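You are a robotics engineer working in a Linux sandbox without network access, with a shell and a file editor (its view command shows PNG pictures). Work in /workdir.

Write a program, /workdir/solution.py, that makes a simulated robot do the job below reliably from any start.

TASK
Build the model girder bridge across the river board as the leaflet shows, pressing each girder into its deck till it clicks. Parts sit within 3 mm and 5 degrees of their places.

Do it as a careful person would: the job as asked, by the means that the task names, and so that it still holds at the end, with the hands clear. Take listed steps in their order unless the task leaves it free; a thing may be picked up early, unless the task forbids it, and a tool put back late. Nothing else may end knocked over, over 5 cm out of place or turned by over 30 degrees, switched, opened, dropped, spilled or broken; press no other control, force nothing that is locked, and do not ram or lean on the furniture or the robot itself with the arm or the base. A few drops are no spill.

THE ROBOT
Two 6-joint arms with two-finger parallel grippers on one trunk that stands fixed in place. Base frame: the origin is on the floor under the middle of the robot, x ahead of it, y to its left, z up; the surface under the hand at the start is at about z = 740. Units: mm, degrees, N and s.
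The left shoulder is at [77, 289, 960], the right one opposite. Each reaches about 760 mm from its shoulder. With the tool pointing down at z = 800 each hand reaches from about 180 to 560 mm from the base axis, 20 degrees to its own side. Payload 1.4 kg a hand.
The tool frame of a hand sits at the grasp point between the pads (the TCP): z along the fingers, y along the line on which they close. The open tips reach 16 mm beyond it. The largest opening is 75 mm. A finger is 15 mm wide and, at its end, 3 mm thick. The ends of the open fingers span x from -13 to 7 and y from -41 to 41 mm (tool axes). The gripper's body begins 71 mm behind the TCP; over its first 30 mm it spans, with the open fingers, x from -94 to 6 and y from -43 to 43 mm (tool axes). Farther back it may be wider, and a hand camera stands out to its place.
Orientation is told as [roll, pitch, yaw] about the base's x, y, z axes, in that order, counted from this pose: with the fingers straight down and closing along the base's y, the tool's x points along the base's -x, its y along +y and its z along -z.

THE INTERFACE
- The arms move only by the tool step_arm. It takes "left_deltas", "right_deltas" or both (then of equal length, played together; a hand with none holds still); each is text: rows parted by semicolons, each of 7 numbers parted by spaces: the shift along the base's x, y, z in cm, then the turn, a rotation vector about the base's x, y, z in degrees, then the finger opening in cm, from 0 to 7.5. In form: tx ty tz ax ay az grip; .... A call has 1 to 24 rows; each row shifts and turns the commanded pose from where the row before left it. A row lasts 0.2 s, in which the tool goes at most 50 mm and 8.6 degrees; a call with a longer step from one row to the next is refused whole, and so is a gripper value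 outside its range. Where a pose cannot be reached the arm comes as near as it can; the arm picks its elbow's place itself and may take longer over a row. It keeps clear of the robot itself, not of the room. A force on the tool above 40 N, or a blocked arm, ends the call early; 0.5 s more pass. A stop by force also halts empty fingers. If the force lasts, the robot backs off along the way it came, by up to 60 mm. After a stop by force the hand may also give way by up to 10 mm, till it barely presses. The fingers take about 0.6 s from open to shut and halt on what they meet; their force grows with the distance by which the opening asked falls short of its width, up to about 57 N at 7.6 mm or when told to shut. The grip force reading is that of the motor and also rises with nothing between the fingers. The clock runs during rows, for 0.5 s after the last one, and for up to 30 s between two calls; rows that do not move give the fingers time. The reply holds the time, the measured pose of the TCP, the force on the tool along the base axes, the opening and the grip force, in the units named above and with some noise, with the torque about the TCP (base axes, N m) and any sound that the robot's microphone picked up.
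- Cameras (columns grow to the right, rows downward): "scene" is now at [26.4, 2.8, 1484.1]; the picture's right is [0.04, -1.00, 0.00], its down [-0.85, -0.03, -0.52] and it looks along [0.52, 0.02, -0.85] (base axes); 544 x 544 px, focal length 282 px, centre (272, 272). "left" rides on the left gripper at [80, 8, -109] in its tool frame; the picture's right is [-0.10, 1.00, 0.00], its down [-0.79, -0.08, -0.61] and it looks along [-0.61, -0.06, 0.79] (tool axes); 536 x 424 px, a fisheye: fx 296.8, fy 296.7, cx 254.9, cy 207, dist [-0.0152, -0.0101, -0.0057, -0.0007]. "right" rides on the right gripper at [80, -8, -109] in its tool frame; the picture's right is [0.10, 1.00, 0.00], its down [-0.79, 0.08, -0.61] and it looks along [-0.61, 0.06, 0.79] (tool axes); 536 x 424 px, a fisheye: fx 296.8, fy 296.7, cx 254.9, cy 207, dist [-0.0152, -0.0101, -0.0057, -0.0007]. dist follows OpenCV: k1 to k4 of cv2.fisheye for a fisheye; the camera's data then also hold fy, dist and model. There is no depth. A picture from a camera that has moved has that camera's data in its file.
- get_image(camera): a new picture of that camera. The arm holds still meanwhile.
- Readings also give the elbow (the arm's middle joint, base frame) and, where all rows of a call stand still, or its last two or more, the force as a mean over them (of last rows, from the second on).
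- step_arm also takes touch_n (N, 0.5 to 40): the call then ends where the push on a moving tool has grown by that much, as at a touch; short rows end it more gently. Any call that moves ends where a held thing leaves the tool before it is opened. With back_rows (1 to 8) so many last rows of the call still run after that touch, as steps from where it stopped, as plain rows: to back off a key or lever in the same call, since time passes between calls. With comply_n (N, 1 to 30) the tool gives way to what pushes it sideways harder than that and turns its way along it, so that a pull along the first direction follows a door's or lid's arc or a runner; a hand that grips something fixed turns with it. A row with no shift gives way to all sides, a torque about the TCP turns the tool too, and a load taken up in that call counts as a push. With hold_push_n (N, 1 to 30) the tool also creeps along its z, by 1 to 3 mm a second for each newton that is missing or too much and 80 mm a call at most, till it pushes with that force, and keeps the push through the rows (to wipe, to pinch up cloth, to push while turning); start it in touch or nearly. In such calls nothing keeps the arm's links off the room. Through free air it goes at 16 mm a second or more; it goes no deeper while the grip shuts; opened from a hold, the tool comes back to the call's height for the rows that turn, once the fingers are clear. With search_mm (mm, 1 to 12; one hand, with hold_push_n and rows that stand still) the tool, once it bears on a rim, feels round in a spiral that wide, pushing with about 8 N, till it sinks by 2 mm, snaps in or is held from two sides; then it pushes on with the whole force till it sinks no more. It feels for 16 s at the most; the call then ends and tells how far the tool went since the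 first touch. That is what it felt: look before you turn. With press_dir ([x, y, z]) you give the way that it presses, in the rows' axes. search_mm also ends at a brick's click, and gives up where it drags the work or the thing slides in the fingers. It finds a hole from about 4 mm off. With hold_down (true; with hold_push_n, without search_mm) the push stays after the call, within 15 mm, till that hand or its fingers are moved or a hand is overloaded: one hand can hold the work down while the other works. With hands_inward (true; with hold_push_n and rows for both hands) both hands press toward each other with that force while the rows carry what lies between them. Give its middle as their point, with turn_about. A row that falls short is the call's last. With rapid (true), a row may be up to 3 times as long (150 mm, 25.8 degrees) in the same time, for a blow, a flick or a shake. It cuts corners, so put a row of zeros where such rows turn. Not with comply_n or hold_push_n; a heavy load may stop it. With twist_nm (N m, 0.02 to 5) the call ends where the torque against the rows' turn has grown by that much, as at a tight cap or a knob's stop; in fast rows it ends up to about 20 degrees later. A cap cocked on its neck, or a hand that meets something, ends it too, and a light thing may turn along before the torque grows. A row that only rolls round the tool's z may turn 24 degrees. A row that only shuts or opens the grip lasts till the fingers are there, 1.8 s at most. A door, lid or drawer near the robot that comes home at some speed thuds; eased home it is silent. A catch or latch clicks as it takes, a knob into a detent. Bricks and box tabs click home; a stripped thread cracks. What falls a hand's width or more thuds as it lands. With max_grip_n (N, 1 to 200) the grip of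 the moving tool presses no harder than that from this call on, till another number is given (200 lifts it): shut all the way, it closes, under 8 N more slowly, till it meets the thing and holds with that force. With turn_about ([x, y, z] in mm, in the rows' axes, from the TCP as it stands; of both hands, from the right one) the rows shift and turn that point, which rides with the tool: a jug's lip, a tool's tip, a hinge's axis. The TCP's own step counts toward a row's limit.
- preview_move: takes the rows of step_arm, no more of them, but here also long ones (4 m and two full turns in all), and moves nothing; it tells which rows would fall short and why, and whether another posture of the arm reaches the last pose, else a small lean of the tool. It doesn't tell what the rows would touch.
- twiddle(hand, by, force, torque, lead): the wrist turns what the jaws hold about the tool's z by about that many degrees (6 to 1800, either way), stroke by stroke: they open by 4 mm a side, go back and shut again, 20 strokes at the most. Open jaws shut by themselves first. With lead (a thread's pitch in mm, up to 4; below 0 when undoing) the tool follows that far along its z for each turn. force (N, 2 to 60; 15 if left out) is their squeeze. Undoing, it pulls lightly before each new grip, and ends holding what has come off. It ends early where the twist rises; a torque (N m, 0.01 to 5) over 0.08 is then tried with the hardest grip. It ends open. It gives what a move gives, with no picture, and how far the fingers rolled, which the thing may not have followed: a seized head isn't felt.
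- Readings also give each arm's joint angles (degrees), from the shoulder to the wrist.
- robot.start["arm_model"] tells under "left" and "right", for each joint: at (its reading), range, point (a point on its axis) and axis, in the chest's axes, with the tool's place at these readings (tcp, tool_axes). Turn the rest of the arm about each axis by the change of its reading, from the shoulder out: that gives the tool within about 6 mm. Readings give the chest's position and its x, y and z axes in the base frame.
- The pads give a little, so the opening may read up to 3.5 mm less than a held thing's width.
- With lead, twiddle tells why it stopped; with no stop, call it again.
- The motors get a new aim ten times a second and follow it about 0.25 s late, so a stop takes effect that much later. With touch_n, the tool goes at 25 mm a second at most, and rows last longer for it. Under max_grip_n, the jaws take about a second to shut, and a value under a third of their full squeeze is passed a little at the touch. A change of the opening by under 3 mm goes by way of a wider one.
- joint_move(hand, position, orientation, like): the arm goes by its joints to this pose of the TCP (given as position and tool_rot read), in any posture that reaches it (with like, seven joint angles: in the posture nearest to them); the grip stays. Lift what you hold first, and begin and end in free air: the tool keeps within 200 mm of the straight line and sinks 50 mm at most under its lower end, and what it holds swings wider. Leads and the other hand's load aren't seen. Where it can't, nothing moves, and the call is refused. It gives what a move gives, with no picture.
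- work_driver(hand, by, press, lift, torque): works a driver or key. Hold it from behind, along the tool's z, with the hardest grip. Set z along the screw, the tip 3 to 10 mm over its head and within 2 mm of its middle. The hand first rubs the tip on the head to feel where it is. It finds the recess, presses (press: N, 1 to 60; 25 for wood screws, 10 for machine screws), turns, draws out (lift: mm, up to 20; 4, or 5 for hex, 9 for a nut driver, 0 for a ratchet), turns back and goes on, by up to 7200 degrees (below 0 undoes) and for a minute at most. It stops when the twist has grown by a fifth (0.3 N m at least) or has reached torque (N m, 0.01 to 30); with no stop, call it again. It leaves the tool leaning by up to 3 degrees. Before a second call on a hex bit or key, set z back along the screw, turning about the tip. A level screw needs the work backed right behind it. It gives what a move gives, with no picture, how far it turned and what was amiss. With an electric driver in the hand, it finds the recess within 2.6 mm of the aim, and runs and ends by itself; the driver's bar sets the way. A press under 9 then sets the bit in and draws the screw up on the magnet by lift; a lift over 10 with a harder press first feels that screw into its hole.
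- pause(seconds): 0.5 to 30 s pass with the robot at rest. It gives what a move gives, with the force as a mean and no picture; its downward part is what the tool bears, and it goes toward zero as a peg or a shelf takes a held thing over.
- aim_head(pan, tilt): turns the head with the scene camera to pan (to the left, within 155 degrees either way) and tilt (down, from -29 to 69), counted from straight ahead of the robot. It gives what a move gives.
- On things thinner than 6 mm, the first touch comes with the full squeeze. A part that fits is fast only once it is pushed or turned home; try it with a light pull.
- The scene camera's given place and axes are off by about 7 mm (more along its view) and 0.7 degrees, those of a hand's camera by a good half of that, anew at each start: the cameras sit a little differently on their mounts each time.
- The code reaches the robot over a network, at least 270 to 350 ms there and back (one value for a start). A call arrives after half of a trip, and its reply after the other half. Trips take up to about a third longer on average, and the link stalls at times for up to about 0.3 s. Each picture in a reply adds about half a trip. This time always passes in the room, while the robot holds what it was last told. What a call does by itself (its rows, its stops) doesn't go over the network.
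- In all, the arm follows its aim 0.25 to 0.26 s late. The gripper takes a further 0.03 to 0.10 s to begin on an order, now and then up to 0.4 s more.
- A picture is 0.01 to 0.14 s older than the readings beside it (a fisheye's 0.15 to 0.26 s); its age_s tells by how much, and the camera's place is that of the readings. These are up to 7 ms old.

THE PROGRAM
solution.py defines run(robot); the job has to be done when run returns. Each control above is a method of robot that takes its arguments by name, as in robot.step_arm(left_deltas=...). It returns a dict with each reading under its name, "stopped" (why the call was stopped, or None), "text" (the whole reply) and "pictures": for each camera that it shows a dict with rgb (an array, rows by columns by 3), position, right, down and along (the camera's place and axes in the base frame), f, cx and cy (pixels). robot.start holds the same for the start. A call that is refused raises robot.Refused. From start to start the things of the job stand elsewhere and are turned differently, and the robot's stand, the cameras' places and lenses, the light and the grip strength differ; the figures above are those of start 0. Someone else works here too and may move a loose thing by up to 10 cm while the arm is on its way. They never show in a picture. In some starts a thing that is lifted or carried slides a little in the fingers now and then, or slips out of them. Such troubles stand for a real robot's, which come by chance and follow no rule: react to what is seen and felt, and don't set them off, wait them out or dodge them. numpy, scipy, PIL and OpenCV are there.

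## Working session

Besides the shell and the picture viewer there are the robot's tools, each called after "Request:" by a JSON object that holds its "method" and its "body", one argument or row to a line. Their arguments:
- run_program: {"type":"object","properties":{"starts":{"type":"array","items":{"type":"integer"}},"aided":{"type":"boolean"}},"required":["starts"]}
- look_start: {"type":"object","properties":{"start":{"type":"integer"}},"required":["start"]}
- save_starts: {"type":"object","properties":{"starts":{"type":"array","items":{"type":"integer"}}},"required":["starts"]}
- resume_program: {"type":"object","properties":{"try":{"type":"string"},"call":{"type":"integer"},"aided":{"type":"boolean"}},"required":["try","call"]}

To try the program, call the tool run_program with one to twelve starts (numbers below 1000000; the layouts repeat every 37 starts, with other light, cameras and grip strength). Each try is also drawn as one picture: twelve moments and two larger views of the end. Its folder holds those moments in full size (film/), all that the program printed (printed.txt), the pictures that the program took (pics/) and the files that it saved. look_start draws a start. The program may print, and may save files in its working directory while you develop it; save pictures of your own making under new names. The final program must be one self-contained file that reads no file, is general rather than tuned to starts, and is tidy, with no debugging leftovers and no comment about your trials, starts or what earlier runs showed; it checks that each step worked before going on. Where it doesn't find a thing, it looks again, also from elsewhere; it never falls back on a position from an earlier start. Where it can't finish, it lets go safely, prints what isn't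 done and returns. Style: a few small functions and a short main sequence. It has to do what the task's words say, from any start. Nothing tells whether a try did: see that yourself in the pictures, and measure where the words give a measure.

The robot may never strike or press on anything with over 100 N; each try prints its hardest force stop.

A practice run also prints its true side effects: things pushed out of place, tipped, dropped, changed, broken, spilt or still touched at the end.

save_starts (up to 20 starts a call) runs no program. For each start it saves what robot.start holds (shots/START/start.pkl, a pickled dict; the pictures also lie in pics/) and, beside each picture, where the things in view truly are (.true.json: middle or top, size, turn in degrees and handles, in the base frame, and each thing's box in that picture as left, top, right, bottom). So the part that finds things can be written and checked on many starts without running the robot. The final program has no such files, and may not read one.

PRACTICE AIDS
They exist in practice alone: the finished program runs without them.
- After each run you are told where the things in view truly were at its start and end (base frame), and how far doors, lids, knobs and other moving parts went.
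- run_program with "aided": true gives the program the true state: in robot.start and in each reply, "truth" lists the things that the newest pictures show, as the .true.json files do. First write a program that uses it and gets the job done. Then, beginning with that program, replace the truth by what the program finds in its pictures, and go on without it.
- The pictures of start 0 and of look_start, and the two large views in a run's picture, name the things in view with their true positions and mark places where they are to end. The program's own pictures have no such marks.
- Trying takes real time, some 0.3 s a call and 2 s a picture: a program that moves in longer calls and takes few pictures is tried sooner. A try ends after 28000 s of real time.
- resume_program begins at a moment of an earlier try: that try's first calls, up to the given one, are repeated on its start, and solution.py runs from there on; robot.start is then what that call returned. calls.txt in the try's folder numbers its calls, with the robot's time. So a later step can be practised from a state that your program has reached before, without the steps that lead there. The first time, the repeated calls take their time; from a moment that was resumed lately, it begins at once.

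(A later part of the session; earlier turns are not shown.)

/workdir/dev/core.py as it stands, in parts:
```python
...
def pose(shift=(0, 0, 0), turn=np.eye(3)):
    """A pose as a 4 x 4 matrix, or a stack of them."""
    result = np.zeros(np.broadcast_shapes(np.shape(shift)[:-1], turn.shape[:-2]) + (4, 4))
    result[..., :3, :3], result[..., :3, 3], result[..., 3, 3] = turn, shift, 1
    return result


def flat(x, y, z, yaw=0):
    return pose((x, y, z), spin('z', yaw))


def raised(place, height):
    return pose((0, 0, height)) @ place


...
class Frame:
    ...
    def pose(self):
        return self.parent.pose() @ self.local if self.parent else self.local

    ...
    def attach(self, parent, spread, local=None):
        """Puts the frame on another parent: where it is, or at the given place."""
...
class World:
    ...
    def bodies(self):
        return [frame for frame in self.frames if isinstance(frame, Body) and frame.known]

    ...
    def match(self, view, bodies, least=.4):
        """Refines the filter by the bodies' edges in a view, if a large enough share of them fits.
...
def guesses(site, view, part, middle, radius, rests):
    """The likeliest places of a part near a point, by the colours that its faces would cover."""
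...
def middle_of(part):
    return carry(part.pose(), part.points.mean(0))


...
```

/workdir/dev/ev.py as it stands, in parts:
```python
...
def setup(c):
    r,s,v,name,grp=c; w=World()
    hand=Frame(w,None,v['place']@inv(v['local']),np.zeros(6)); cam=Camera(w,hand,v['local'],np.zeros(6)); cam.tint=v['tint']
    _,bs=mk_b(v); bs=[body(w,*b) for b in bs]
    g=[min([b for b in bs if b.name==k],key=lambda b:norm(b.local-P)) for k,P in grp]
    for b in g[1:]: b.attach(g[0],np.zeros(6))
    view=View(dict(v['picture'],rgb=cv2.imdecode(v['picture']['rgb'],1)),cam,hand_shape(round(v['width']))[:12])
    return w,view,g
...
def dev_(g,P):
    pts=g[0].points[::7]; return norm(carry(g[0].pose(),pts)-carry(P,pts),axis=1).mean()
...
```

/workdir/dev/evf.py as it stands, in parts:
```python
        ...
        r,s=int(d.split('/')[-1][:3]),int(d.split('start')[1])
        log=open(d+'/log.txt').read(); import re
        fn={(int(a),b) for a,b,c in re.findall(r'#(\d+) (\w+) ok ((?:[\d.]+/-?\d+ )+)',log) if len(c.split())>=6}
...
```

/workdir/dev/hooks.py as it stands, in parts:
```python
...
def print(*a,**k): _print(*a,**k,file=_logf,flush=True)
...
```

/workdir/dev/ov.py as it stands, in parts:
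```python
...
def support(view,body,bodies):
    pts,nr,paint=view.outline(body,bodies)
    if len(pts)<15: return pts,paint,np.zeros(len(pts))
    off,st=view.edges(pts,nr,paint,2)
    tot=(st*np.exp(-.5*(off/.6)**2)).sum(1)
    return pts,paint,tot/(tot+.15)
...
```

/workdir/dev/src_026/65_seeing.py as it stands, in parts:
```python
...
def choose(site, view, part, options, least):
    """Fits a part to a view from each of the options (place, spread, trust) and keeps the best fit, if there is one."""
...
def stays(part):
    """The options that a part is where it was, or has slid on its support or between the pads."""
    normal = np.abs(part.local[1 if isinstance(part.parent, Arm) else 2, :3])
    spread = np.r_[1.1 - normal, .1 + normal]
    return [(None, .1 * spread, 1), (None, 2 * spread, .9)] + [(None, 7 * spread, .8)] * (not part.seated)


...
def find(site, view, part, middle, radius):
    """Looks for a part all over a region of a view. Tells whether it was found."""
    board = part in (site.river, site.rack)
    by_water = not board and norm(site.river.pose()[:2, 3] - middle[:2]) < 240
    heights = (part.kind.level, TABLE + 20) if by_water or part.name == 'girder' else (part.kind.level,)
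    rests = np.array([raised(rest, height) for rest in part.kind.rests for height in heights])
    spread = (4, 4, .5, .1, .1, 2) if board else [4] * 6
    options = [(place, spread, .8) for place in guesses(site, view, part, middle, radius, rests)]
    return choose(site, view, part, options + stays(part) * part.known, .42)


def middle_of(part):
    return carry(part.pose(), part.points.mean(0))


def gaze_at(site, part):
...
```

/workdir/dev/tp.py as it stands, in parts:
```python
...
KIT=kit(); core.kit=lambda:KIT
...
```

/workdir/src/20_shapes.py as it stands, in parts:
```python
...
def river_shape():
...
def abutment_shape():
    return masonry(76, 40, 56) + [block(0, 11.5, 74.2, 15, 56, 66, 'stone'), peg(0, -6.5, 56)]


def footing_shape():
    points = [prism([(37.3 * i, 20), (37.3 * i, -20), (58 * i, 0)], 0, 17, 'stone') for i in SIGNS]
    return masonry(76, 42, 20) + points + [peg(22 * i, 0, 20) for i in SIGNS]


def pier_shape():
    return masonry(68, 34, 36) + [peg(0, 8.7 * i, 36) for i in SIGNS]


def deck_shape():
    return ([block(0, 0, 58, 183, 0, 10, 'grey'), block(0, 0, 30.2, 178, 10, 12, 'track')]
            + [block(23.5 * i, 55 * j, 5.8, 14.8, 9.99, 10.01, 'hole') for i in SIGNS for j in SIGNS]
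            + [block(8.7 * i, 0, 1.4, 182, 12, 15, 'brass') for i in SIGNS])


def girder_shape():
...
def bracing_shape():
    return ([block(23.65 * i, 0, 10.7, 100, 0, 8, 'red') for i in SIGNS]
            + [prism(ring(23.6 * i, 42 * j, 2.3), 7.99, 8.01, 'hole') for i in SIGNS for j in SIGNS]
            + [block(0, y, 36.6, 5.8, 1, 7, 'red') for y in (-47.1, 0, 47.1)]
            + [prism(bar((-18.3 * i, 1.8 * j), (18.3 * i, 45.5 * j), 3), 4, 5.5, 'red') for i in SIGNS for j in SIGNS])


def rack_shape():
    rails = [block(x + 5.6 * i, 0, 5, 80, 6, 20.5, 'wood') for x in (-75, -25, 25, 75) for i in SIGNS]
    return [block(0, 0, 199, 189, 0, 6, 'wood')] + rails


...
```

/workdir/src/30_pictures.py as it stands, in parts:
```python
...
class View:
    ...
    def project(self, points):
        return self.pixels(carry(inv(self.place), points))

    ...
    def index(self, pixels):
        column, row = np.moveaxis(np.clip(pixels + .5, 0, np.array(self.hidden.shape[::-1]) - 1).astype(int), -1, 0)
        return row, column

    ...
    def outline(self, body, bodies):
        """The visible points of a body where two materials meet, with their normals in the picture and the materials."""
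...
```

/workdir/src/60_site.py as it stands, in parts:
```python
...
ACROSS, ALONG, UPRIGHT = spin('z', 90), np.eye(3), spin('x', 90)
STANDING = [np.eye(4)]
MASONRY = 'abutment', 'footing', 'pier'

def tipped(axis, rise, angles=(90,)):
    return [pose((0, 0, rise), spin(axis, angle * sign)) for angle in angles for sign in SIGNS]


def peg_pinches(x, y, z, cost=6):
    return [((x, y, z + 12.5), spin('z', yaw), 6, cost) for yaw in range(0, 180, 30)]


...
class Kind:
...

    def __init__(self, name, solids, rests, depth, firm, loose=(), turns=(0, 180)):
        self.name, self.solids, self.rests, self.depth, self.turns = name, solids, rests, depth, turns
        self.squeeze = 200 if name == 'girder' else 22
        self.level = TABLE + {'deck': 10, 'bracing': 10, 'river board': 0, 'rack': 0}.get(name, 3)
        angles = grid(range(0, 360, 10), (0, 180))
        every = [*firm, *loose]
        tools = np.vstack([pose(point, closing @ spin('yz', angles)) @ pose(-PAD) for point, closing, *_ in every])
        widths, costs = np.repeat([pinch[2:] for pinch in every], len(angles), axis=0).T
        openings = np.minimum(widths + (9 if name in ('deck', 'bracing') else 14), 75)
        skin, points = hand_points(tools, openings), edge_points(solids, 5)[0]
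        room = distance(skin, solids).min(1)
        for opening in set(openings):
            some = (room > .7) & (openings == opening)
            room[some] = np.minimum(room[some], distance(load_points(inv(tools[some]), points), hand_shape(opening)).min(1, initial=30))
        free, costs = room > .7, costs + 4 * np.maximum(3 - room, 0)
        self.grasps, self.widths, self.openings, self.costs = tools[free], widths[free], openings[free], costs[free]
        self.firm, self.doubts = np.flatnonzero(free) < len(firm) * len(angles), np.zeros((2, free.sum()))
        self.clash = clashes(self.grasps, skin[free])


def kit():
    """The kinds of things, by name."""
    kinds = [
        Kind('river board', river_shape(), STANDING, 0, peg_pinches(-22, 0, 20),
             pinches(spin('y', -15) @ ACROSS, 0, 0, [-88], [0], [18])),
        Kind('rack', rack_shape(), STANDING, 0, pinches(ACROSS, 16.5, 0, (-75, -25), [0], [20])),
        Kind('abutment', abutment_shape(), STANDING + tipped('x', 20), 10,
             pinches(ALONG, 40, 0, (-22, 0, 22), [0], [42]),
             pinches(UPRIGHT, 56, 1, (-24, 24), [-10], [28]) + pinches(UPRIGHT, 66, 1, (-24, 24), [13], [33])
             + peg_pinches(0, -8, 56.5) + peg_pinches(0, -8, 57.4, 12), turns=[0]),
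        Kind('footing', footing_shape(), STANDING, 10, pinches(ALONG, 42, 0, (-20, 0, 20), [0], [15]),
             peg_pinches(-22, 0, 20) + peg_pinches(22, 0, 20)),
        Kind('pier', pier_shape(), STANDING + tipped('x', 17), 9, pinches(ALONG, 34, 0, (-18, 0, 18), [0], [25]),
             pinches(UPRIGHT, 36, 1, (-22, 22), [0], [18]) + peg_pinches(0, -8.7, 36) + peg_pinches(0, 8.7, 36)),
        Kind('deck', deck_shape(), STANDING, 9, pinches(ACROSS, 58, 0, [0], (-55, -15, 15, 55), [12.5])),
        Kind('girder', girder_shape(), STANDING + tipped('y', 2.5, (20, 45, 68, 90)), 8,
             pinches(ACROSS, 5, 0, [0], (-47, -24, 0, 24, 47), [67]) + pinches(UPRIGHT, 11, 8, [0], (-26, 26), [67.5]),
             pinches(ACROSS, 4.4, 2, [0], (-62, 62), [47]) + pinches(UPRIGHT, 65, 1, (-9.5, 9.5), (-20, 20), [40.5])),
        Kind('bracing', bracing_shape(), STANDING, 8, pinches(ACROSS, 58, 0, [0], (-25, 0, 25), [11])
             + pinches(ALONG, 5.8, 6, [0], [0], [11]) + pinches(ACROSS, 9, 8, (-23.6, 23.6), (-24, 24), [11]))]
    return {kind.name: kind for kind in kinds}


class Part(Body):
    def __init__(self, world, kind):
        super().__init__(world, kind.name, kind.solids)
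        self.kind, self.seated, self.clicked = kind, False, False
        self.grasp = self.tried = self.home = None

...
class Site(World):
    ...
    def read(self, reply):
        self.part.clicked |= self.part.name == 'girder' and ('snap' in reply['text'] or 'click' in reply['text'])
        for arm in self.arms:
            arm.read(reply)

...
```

```bash
cd /workdir/dev; sed -i "s|        log=open(d+'/log.txt').read(); import re|        if not os.path.exists(d+'/views.pkl'): continue\n        log=open(d+'/log.txt').read(); import re|" evf.py; export OMP_NUM_THREADS=1 OPENBLAS_NUM_THREADS=1; time python evf.py base
```

```text
abutment  none 10 right 72 wrong 2  t 0.9
bracing   none 0 right 32 wrong 0  t 0.6
deck      none 0 right 31 wrong 1  t 0.8
footing   none 0 right 32 wrong 0  t 0.4
girder    none 2 right 0 wrong 0  t 1.8
pier      none 0 right 32 wrong 0  t 0.6
[(23, 26, 80, 'abut', 0), (24, 24, 145, 'abut', 0), (24, 26, 426, 'gird', 0), (24, 26, 423, 'gird', 0), (25, 24, 164, 'abut', 2), (25, 26, 117, 'abut', 0), (25, 31, 171, 'abut', 0), (25, 9, 328, 'deck', 2), (25, 9, 145, 'abut', 2), (26, 10, 134, 'abut', 0), (26, 26, 111, 'abut', 0), (26, 9, 137, 'abut', 0), (26, 31, 130, 'abut', 0), (26, 31, 218, 'abut', 0), (26, 31, 257, 'abut', 0)]
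real	1m30.923s
user	2m37.064s
sys	0m14.999s
```

```bash
cd /workdir/dev; cat > q8.py <<'E'
from evf import *
bad=[(23, 26, 80), (24, 24, 145), (24, 26, 426), (24, 26, 423), (25, 24, 164), (25, 26, 117), (25, 31, 171), (25, 9, 328), (25, 9, 145), (26, 10, 134), (26, 26, 111), (26, 9, 137), (26, 31, 130), (26, 31, 218)]
ims=[]
for i,c in enumerate(fc):
    if (c[0],c[1],c[2]['no']) not in bad or c[3] not in('abutment','girder','deck'): continue
    rng=np.random.default_rng(i); core.RANDOM=np.random.default_rng(i); w,view,(g,)=setup(c); P=g.local.copy()
    g.kind=KIT[g.name]; g.group=lambda:[g]; g.seated=False; g.known=False; w.river=[b for b in w.bodies() if b.name=='river board'][0]
    mid=middle_of(g)+np.r_[rng.uniform(-50,50,2),0]
    rests=np.array([raised(r,g.kind.level) for r in g.kind.rests]); G=guesses(w,view,g,mid,110,rests); ds=[]
    im=np.clip(view.rgb*1.3,0,255).astype('u1').copy()
    for k,Q in enumerate(G):
        g.local=Q; ds.append('%.0f%s'%(min(dev_([g],P@flat(0,0,0,a)) for a in g.kind.turns),'' if Q[2,2]>.9 else 't'))
        if k==0:
            for u in view.project(view.outline(g,w.bodies()+[g])[0]): cv2.circle(im,tuple(u.astype(int)),0,(255,0,255),1)
    g.local=P; 
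    for u in view.project(view.outline(g,w.bodies()+[g])[0]): cv2.circle(im,tuple(u.astype(int)),0,(0,255,0),1)
    u=np.clip(view.project(middle_of(g)).astype(int),(100,100),(436,324)); ims.append(cv2.resize(im[u[1]-100:u[1]+100,u[0]-100:u[0]+100],(380,380),interpolation=cv2.INTER_CUBIC))
    g.attach(None,[4]*6,P); m=w.match(view,[g],.42)
    print(c[0],c[1],c[2]['no'],c[3],ds,'z %.0f'%P[2,3],'true fit %.2f/%d'%(w.support.mean(),m))
while len(ims)%4: ims.append(ims[0]*0)
cv2.imwrite('../v/a.png',np.vstack([np.hstack(ims[i:i+4]) for i in range(0,len(ims),4)])[...,::-1])
E
python q8.py
```

```text
23 26 80 abutment ['49t', '52t', '75t', '58t', '51t', '51t'] z 745 true fit 0.57/36
24 24 145 abutment ['53t', '75t', '51t', '54t', '77t', '76t'] z 744 true fit 0.67/44
24 26 426 girder ['113', '129', '33', '30', '102', '16'] z 748 true fit 0.58/42
24 26 423 girder ['80', '83', '72t', '84t', '60t', '123t'] z 748 true fit 0.56/46
25 24 164 abutment ['77t', '76t', '82t', '79t', '52t', '84t'] z 744 true fit 0.56/15
25 26 117 abutment ['23', '75t', '57t', '67t', '57t', '60t'] z 746 true fit 0.58/26
25 31 171 abutment ['76t', '76t', '69t', '75t', '76t', '77t'] z 746 true fit 0.59/40
25 9 328 deck ['92', '73', '19', '48', '39', '87'] z 754 true fit 0.64/155
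25 9 145 abutment ['50t', '76t', '48t', '54t', '76t', '76t'] z 742 true fit 0.58/23
26 10 134 abutment ['47t', '50t', '72t', '59t', '71t', '55t'] z 741 true fit 0.45/3
26 10 134 abutment ['74t', '69t', '4', '77t', '74t', '77t'] z 746 true fit 0.53/22
26 26 111 abutment ['74t', '49t', '72t', '50t', '72t', '74t'] z 744 true fit 0.53/25
26 9 137 abutment ['75t', '75t', '73t', '76t', '75t', '62t'] z 742 true fit 0.60/26
26 31 130 abutment ['78t', '72t', '73t', '76t', '52t', '76t'] z 747 true fit 0.60/43
26 31 218 abutment ['74t', '71t', '69t', '75t', '66t', '77t'] z 747 true fit 0.61/45
```

View /workdir/v/a.png

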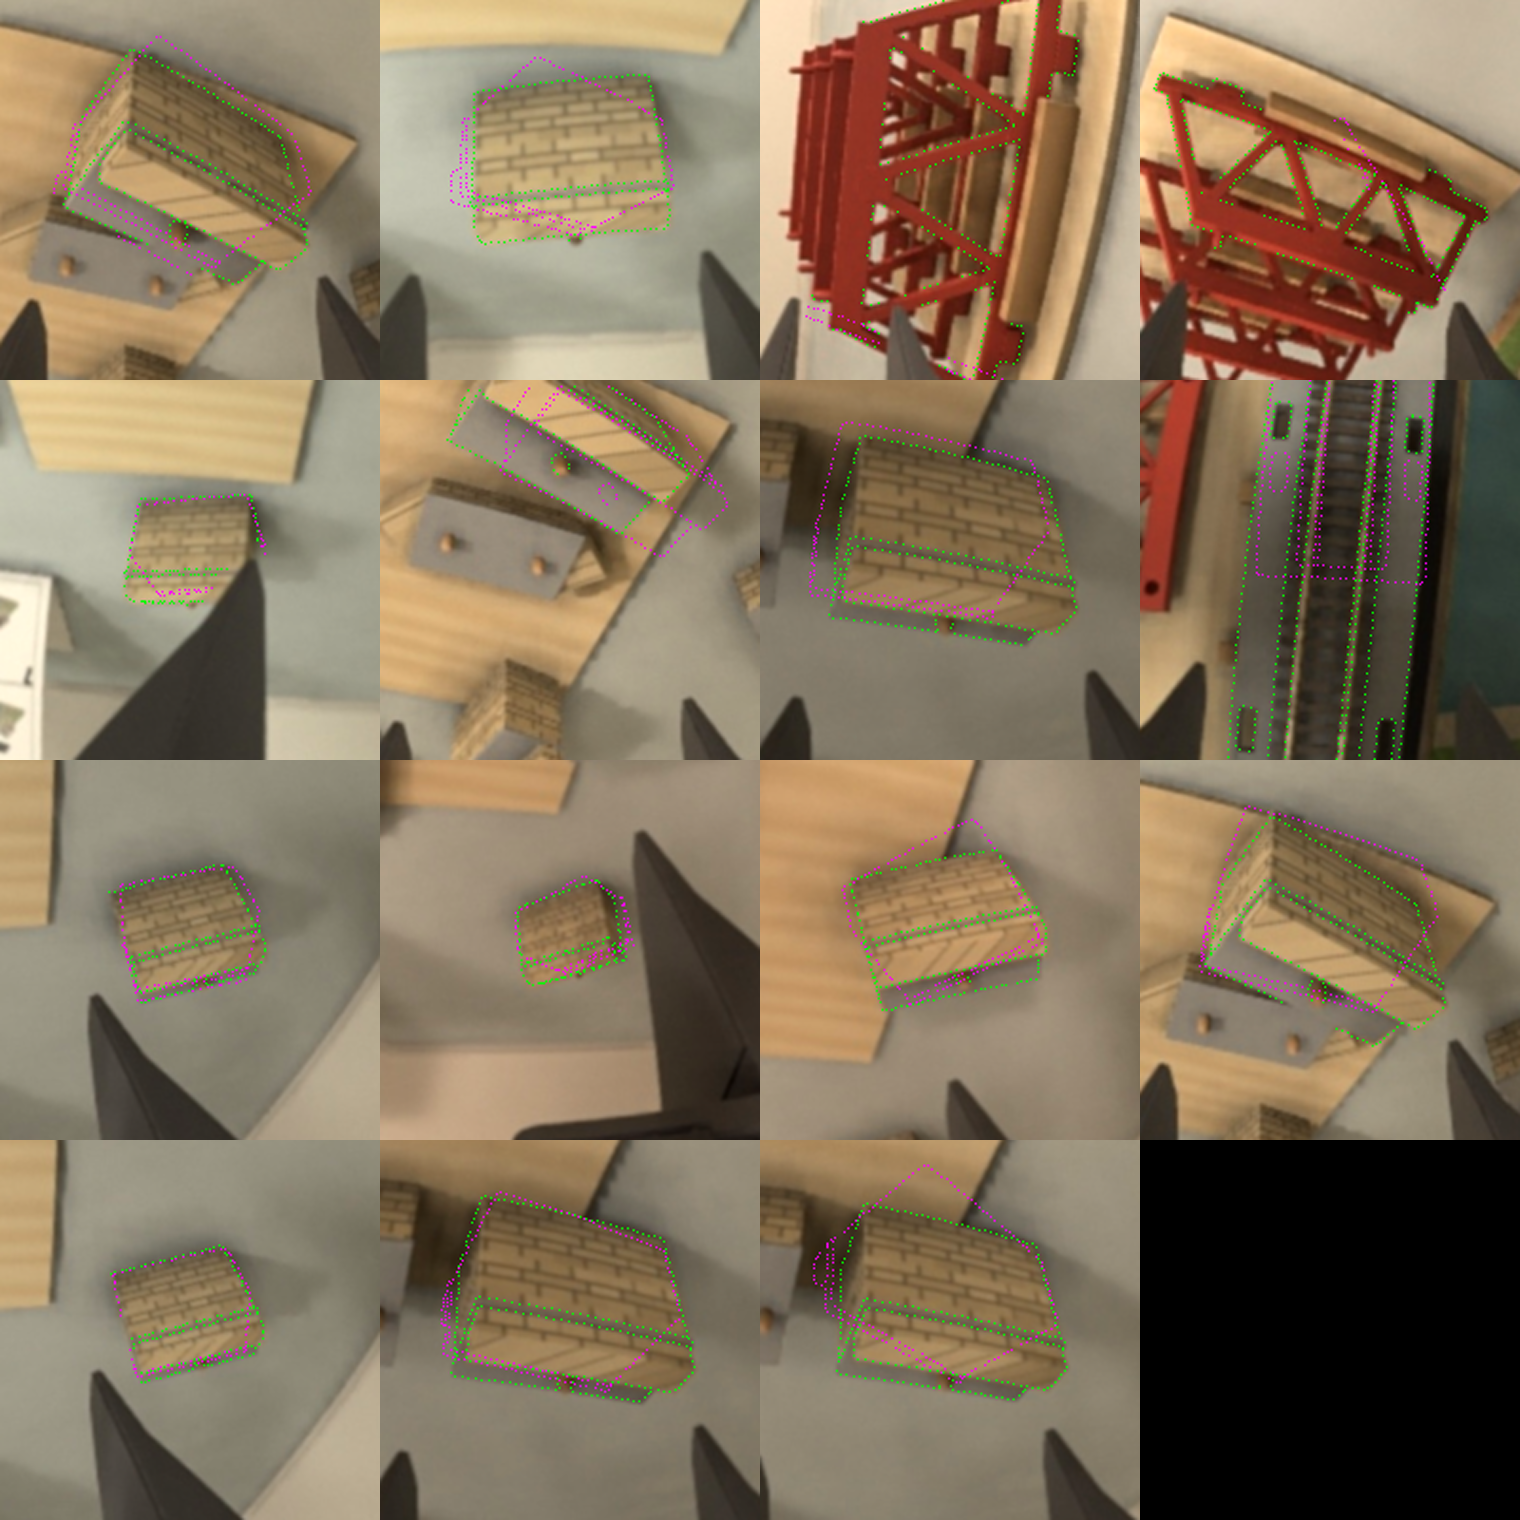

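```bash
cd /workdir; python - <<'E'
p='src/65_seeing.py'; s=open(p).read()
old=s[s.index('    rests = np.array([raised(rest, height) for rest in part.kind.rests'):s.index('def middle_of')]
new='''    spread = (4, 4, .5, .1, .1, 2) if board else [4] * 6
    options = stays(part) * part.known + [(part.pose(), spread, .8)] * (not part.known)
    for rests, trust in (STANDING, .8), (part.kind.tumbles, .7):
        rests = np.array([raised(rest, height) for rest in rests for height in heights])
        options += [(place, spread, trust) for place in guesses(site, view, part, middle, radius, rests)] if len(rests) else []
    return choose(site, view, part, options, .44)


'''
s=s.replace(old,new); open(p,'w').write(s)
p='src/60_site.py'; s=open(p).read()
s=s.replace("def __init__(self, name, solids, rests, depth, firm, loose=(), turns=(0, 180)):\n        self.name, self.solids, self.rests, self.depth, self.turns = name, solids, rests, depth, turns","def __init__(self, name, solids, depth, firm, loose=(), tumbles=(), turns=(0, 180)):\n        self.name, self.solids, self.depth, self.tumbles, self.turns = name, solids, depth, tumbles, turns")
s=s.replace("river_shape(), STANDING, 0,","river_shape(), 0,").replace("rack_shape(), STANDING, 0,","rack_shape(), 0,")
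s=s.replace("abutment_shape(), STANDING + tipped('x', 20), 10,\n             pinches","abutment_shape(), 10, pinches").replace("peg_pinches(0, -8, 57.4, 12), turns=[0])","peg_pinches(0, -8, 57.4, 12), tipped('x', 20), [0])")
s=s.replace("footing_shape(), STANDING, 10","footing_shape(), 10").replace("pier_shape(), STANDING + tipped('x', 17), 9","pier_shape(), 9").replace("peg_pinches(0, 8.7, 36)),","peg_pinches(0, 8.7, 36),\n             tipped('x', 17)),")
s=s.replace("deck_shape(), STANDING, 9","deck_shape(), 9").replace("girder_shape(), STANDING + tipped('y', 2.5, (20, 45, 68, 90)), 8,","girder_shape(), 8,").replace("(-20, 20), [40.5])),","(-20, 20), [40.5]),\n             tipped('y', 2.5, (20, 45, 68, 90))),").replace("bracing_shape(), STANDING, 8","bracing_shape(), 8")
s=s.replace("STANDING = [np.eye(4)]\n","")
open(p,'w').write(s)
p='src/65_seeing.py'; s=open(p).read()
s=s.replace("(STANDING, .8)","([np.eye(4)], .8)"); open(p,'w').write(s)
E
./build.sh dev; cd dev; export OMP_NUM_THREADS=1 OPENBLAS_NUM_THREADS=1; time python evf.py base
```

```text
abutment  none 1 right 83 wrong 0  t 1.4
bracing   none 0 right 32 wrong 0  t 0.7
deck      none 0 right 31 wrong 1  t 0.9
footing   none 0 right 32 wrong 0  t 0.5
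girder    none 1 right 1 wrong 0  t 2.6
pier      none 0 right 32 wrong 0  t 1.0
[(24, 26, 423, 'gird', 0), (25, 9, 328, 'deck', 2), (26, 10, 134, 'abut', 0)]
real	1m59.655s
user	3m35.708s
sys	0m13.551s
```

```bash
cd /workdir; sed -n 622,675p runs/026_start10/log.txt | cut -c1-175; echo; sed -n 608,640p runs/026_start31/log.txt | cut -c1-175
```

```text
  move right 699 calls 1 miss [-0.7 -0.6 -2.5 -0.3 0.2 0] F [-7.6 -1.7 -2.4] q3 -40
  #701 river board ok 0.46/188 0.46/192 0.46/194 d[0.3 0.3 -0.2 0 0 -0.1] err[5.2 -0.1 0.1 -1.6]
  #701 deck NO 0.30/0 0.30/0 d[0 0 0 0 0 0] err
  #701 bracing ok 0.43/8 0.47/11 0.48/11 d[0.6 -0.7 1.2 -0.1 -0.1 -0.1] err[2.6 0 -1 -1.1]
   miss 701 [0.9 -1.2 0.4 -1 0 0] [4.8 0.1 7.1]
   settle 0 True [-0.6 0.7]
  #706 river board ok 0.48/242 0.48/246 0.48/246 d[0.3 -0.1 0.2 -0.1 0 -0.1] err[5.3 0 0.1 -1.7]
  #706 deck ok 0.32/6 0.32/7 d[0 0 0 0 0 0] err[3.4 -1 0.1 -1.2]
  #706 bracing ok 0.59/29 0.59/29 0.60/29 d[0.1 -0.1 -0.1 -0.1 0.1 -0.1] err[2.7 -0.3 -0.4 -1.1]
   miss 706 [0.7 -0.8 1 -0.1 -0.4 0.1] [-1.9 0.8 -1.2]
  take river board left 140 12.7 [-88 0 18] [0 1 0] [0.3 0 -1]
  swing right 708 at [270 -440 975] miss [-1.2 -3.3 -2.7 -0.6 -0.6 0.1] q [-34 7 7 76 1 -1]
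  swing left 710 at [438.7 38.9 813.7] miss [-1.5 0 1.6 0.8 0.2 -0.3] q [-42 45 -8 42 9 49]
  #711 river board NO 0.03/-205 0.05/-165 0.04/-218 0.06/-276 0.07/-114 0.04/-212 0.41/-7 0.41/-6 0.41/-7 d[0 0 0 0 0 0] err
  #711 river board ok 0.41/132 0.41/132 0.41/132 d[0.4 1.6 0.6 0.1 -0.1 0.2] err[5.2 0.2 0.1 -1.7]
  move left 712 calls 1 miss [0.8 0.5 0.3 0 -0.4 -0.1] F [-2.7 0.5 0.6] q3 -10
  #713 river board ok 0.33/24 0.33/26 0.33/25 d[0.3 0.8 0.6 0 0 0.1] err[5.2 0.3 0.1 -1.7]
  move left 714 calls 1 miss [1.1 0.5 -0.4 -0.1 -0.4 0] F [-3 2.2 1.4] q3 -10
  #715 river board ok 0.32/11 0.32/10 0.32/11 d[0.1 0.1 0.2 0 0 0] err[5.2 0.3 0.1 -1.7]
  move left 716 calls 1 miss [0.5 -0.4 1.2 0.2 0.2 0.4] F [1.7 -3.3 -0.4] q3 -9
  #718 river board ok 0.32/8 0.32/8 0.32/9 d[-1.7 -0.2 0.6 0 0.2 0.1] err[7.6 1 0.1 -1.7]
  #720 river board ok 0.31/4 0.32/8 0.32/9 d[-0.1 -0.4 0.8 0 -0.2 0.1] err[7.8 1.5 0.1 -1.6]
  #722 river board ok 0.31/6 0.32/7 0.32/7 d[-0.2 0 0 0 0 0] err[8.3 1.3 0.1 -1.6]
  #724 river board NO 0.30/0 0.30/0 0.30/1 d[0 0 0 0 0 0] err
Trying again: the river board is not where it was.
   TRUTH [([536.0, 32.0, 755.0], -91.0, 0)]
  swing left 732 at [390 109.4 941.5] miss [1.4 -2.3 -3.6 -0.8 -0.2 -0.4] q [-31 7 17 38 2 -4]
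  #733 river board ok 0.55/534 0.55/533 0.55/535 d[-1.5 -1 -1.8 -0.1 -0.1 0.1] err[7.6 1.3 -0.5 -1.4]
  #733 river board ok 0.55/282 0.05/-687 0.05/-635 0.06/-712 0.55/282 0.07/-701 0.55/278 0.55/279 0.55/280 d[0 0 0 0 0 0] err[7.6 1.3 -0.5 -1.4]
   TRUTH [([537.0, 32.0, 755.0], -91.0, 0)]
  take river board right 139 14.2 [-88 0 18] [0 -1 0] [0.3 0 -1]
  swing left 735 at [270 440 975] miss [2.1 2.2 0.1 0.2 0 -0.3] q [34 3 12 76 0 -4]
  swing right 738 at [441.5 35.7 812.6] miss [-0.5 -1.1 -0.5 -0.3 0.1 0] q [48 58 -32 53 -9 -42]
  #739 river board NO 0.06/-241 0.05/-438 0.05/-305 0.04/-254 0.04/-326 0.10/-287 0.35/-78 0.35/-78 0.35/-78 d[0 0 0 0 0 0] err
  #739 river board ok 0.35/62 0.35/64 0.35/63 d[-1.8 -0.7 1.9 0.1 0.2 -0.4] err[6.8 0.7 0 -1.6]
  move right 741 calls 2 miss [0.1 -0.4 0.1 -0.1 0.3 -0.3] F [-4.5 -6 0.8] q3 -32
  #742 river board ok 0.30/3 0.30/4 0.30/3 d[0.6 -1.4 0.4 0 0 -0.1] err[6.9 0.2 0.3 -1.6]
  move right 744 calls 2 miss [-0.3 -0.8 0.9 0 0.1 0.3] F [1.2 1.3 0.4] q3 -33
  #745 river board ok 0.34/17 0.34/20 0.34/20 d[-0.3 0 0.9 0 0 0.1] err[6.7 0 0.4 -1.6]
  move right 747 calls 2 miss [0.1 0.5 0.2 0 -0.2 -0.2] F [4.1 5 -1.7] q3 -33
  #749 river board ok 0.34/17 0.34/19 0.34/18 d[-0.9 0.5 0.2 0.1 0.1 0] err[8.4 -0.7 0.4 -1.6]
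  #751 river board ok 0.32/11 0.33/12 0.33/12 d[-0.2 0 0.6 0 0 -0.1] err[9.5 -1.4 0.5 -1.6]
  #753 river board ok 0.34/17 0.35/20 0.35/21 d[-0.2 -0.1 0.1 0 0 0] err[9.9 -1.3 0.5 -1.6]
  #755 river board ok 0.33/13 0.33/14 0.33/15 d[0 0.1 0.7 0 0 0] err[10.6 -1.6 0.5 -1.6]
  #757 river board ok 0.34/17 0.35/21 0.35/22 d[-0.3 -0.1 -0.3 0 0 0] err[11 -1.9 0.5 -1.6]
  #759 river board ok 0.33/13 0.33/15 0.34/19 d[0 0.1 0.3 0 0 0] err[11.3 -2.1 0.5 -1.6]
  #761 river board ok 0.33/13 0.34/19 0.34/20 d[-0.1 -0.1 0.8 0.1 -0.2 0] err[11.8 -2.5 0.7 -1.6]
  #763 river board ok 0.31/3 0.32/8 0.32/8 d[0.1 0.4 -0.2 0 -0.2 0.3] err[11.1 -1.9 0.6 -1.4]
  #765 river board ok 0.31/3 0.31/7 0.32/9 d[0.2 -0.4 -0.3 0 -0.2 -0.1] err[11 -2.8 0.5 -1.5]
  #767 river board ok 0.30/0 0.30/0 0.30/1 d[0 -0.3 0 0 -0.1 0] err[11.1 -2.8 0.5 -1.5]
  #769 river board ok 0.30/1 0.31/5 0.31/6 d[0.1 -1.1 0.8 0.1 -0.1 0] err[11.9 -3 0.7 -1.5]
   dragged river board goal 563 [563.1 30 740] yaw -2.5 calls 22 [-0.4 0.4 -0.7 -9 -6.7 -3.1] [-2.7 10.3 1.7] [474.2 32.6 770.6]
  swing right 774 at [460.2 -67.8 905] miss [0.6 2.3 -3.5 0.7 -0.3 0.7] q [30 13 28 -2 1 -1]
  #775 river board ok 0.48/390 0.48/391 0.48/392 d[-5.3 1.8 -1.6 0.1 0.5 -0.5] err[10.8 -3.3 0.8 -2.1]

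  move left 696 calls 1 miss [-1.6 -0.1 -0.6 0 0.3 -0.3] F [1.5 -0.9 0.4] q3 8
  #697 river board ok 0.39/74 0.39/75 0.39/75 d[-0.3 0.3 0.8 0 0 0.1] err[-9.6 1.2 0.6 -0.5]
  move left 699 calls 2 miss [0.2 -0.7 0.2 0.2 0.1 0] F [-3.3 0.9 0.9] q3 9
  #700 river board ok 0.40/55 0.41/55 0.41/56 d[-0.3 0.1 -0.5 0 0.1 0] err[-9.6 1.2 0.6 -0.6]
  move left 701 calls 1 miss [0 1.1 -0.5 -0.2 -0.3 0.1] F [-3.3 2.4 0.8] q3 7
  #703 river board ok 0.39/44 0.39/45 0.39/44 d[-0.8 -1.5 0.9 -0.1 0 0] err[-7.8 3.2 0.6 -0.5]
  #705 river board ok 0.38/41 0.39/45 0.40/46 d[-0.2 -0.1 0.2 0 0 0] err[-7 3.1 0.6 -0.5]
  #707 river board ok 0.38/39 0.39/43 0.39/44 d[0 -0.1 0.5 0 -0.1 0] err[-6.7 3 0.6 -0.4]
  #709 river board ok 0.38/38 0.39/42 0.40/45 d[0 -0.2 0.6 0 -0.1 0] err[-6.4 3.7 0.6 -0.4]
  #711 river board ok 0.38/37 0.39/43 0.40/45 d[-0.1 0 0.7 0 -0.1 0] err[-5.6 3.7 0.6 -0.4]
  #713 river board ok 0.37/34 0.38/36 0.39/39 d[-0.2 0.1 -0.1 0 0 0] err[-5.2 3.8 0.6 -0.4]
  #715 river board ok 0.35/24 0.37/32 0.38/37 d[0.1 -0.1 0.7 0.1 -0.3 0] err[-4.7 3.8 0.7 -0.4]
  #717 river board ok 0.35/26 0.37/34 0.37/35 d[0.1 -0.3 0 0 -0.4 -0.2] err[-5.2 3.3 0.7 -0.7]
  #719 river board ok 0.29/-6 0.32/8 0.33/15 d[0.3 -0.9 -0.9 0 -0.6 -0.1] err[-4.8 2.2 0.1 -0.7]
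  #721 river board ok 0.32/10 0.32/10 0.32/11 d[0.1 -0.4 0.1 0 -0.1 0] err[-4.8 2.3 0.1 -0.7]
  #723 river board ok 0.31/3 0.31/4 0.31/6 d[0.1 -0.4 0.1 0 0 0] err[-4.5 3 0.1 -0.7]
  #725 river board NO 0.30/-1 0.30/-1 0.30/0 d[0 0 0 0 0 0] err
Trying again: the river board is not where it was.
   TRUTH [([551.0, 75.0, 755.0], 85.0, 0)]
  swing left 730 at [418.2 127 969.3] miss [0.2 -0.6 -4.5 -0.7 -0.3 0] q [-26 20 -8 56 1 0]
  #731 river board ok 0.55/542 0.55/542 0.55/542 d[-3.2 -1.5 -0.8 -0.2 1 0.1] err[-6.6 2.3 0.2 -0.5]
  #731 river board ok 0.56/293 0.10/-688 0.25/-369 0.05/-672 0.26/-354 0.15/-626 0.55/290 0.56/291 0.56/291 d[0 0 0 0 0 0] err[-6.6 2.3 0.2 -0.5]
   TRUTH [([552.0, 75.0, 755.0], 85.0, 0)]
  swing left 733 at [270 440 975] miss [1.4 2.8 -0.7 0 0.1 0] q [33 4 11 72 -1 0]
  swing right 735 at [433.8 -0.3 905.4] miss [1.2 -0.1 -1.2 0.3 0 -0.1] q [42 21 18 4 -16 14]
  #736 river board ok 0.48/386 0.48/385 0.48/383 d[-3.5 -1.3 -0.8 -0.1 0.2 -0.5] err[-8.2 1.6 0.5 -0.9]
  #736 abutment ok 0.57/19 0.55/19 d[0 0.1 0 0 0 0] err[-11.6 0.8 -0.3 -1]
  #736 abutment ok 0.42/7 0.44/8 d[-0.1 0 0 0 0 0] err[-6.7 2.2 0 -0.8]
  #736 footing ok 0.43/8 0.44/9 d[0 0 0 0 0 0] err[-8.5 1.2 0.4 -0.8]
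  #736 pier ok 0.51/10 0.52/11 d[0 0 0 0 0 0] err[-8.4 1.5 0.3 -0.5]
  #736 deck NO 0.24/-17 0.24/-17 d[0 0 0 0 0 0] err
  #736 deck NO 0.15/-24 0.15/-24 d[0 0 0 0 0 0] err
  #736 girder ok 0.63/42 0.67/45 d[0 0 0 0 0 0] err[-7 1.9 -0.4 -0.7]
```

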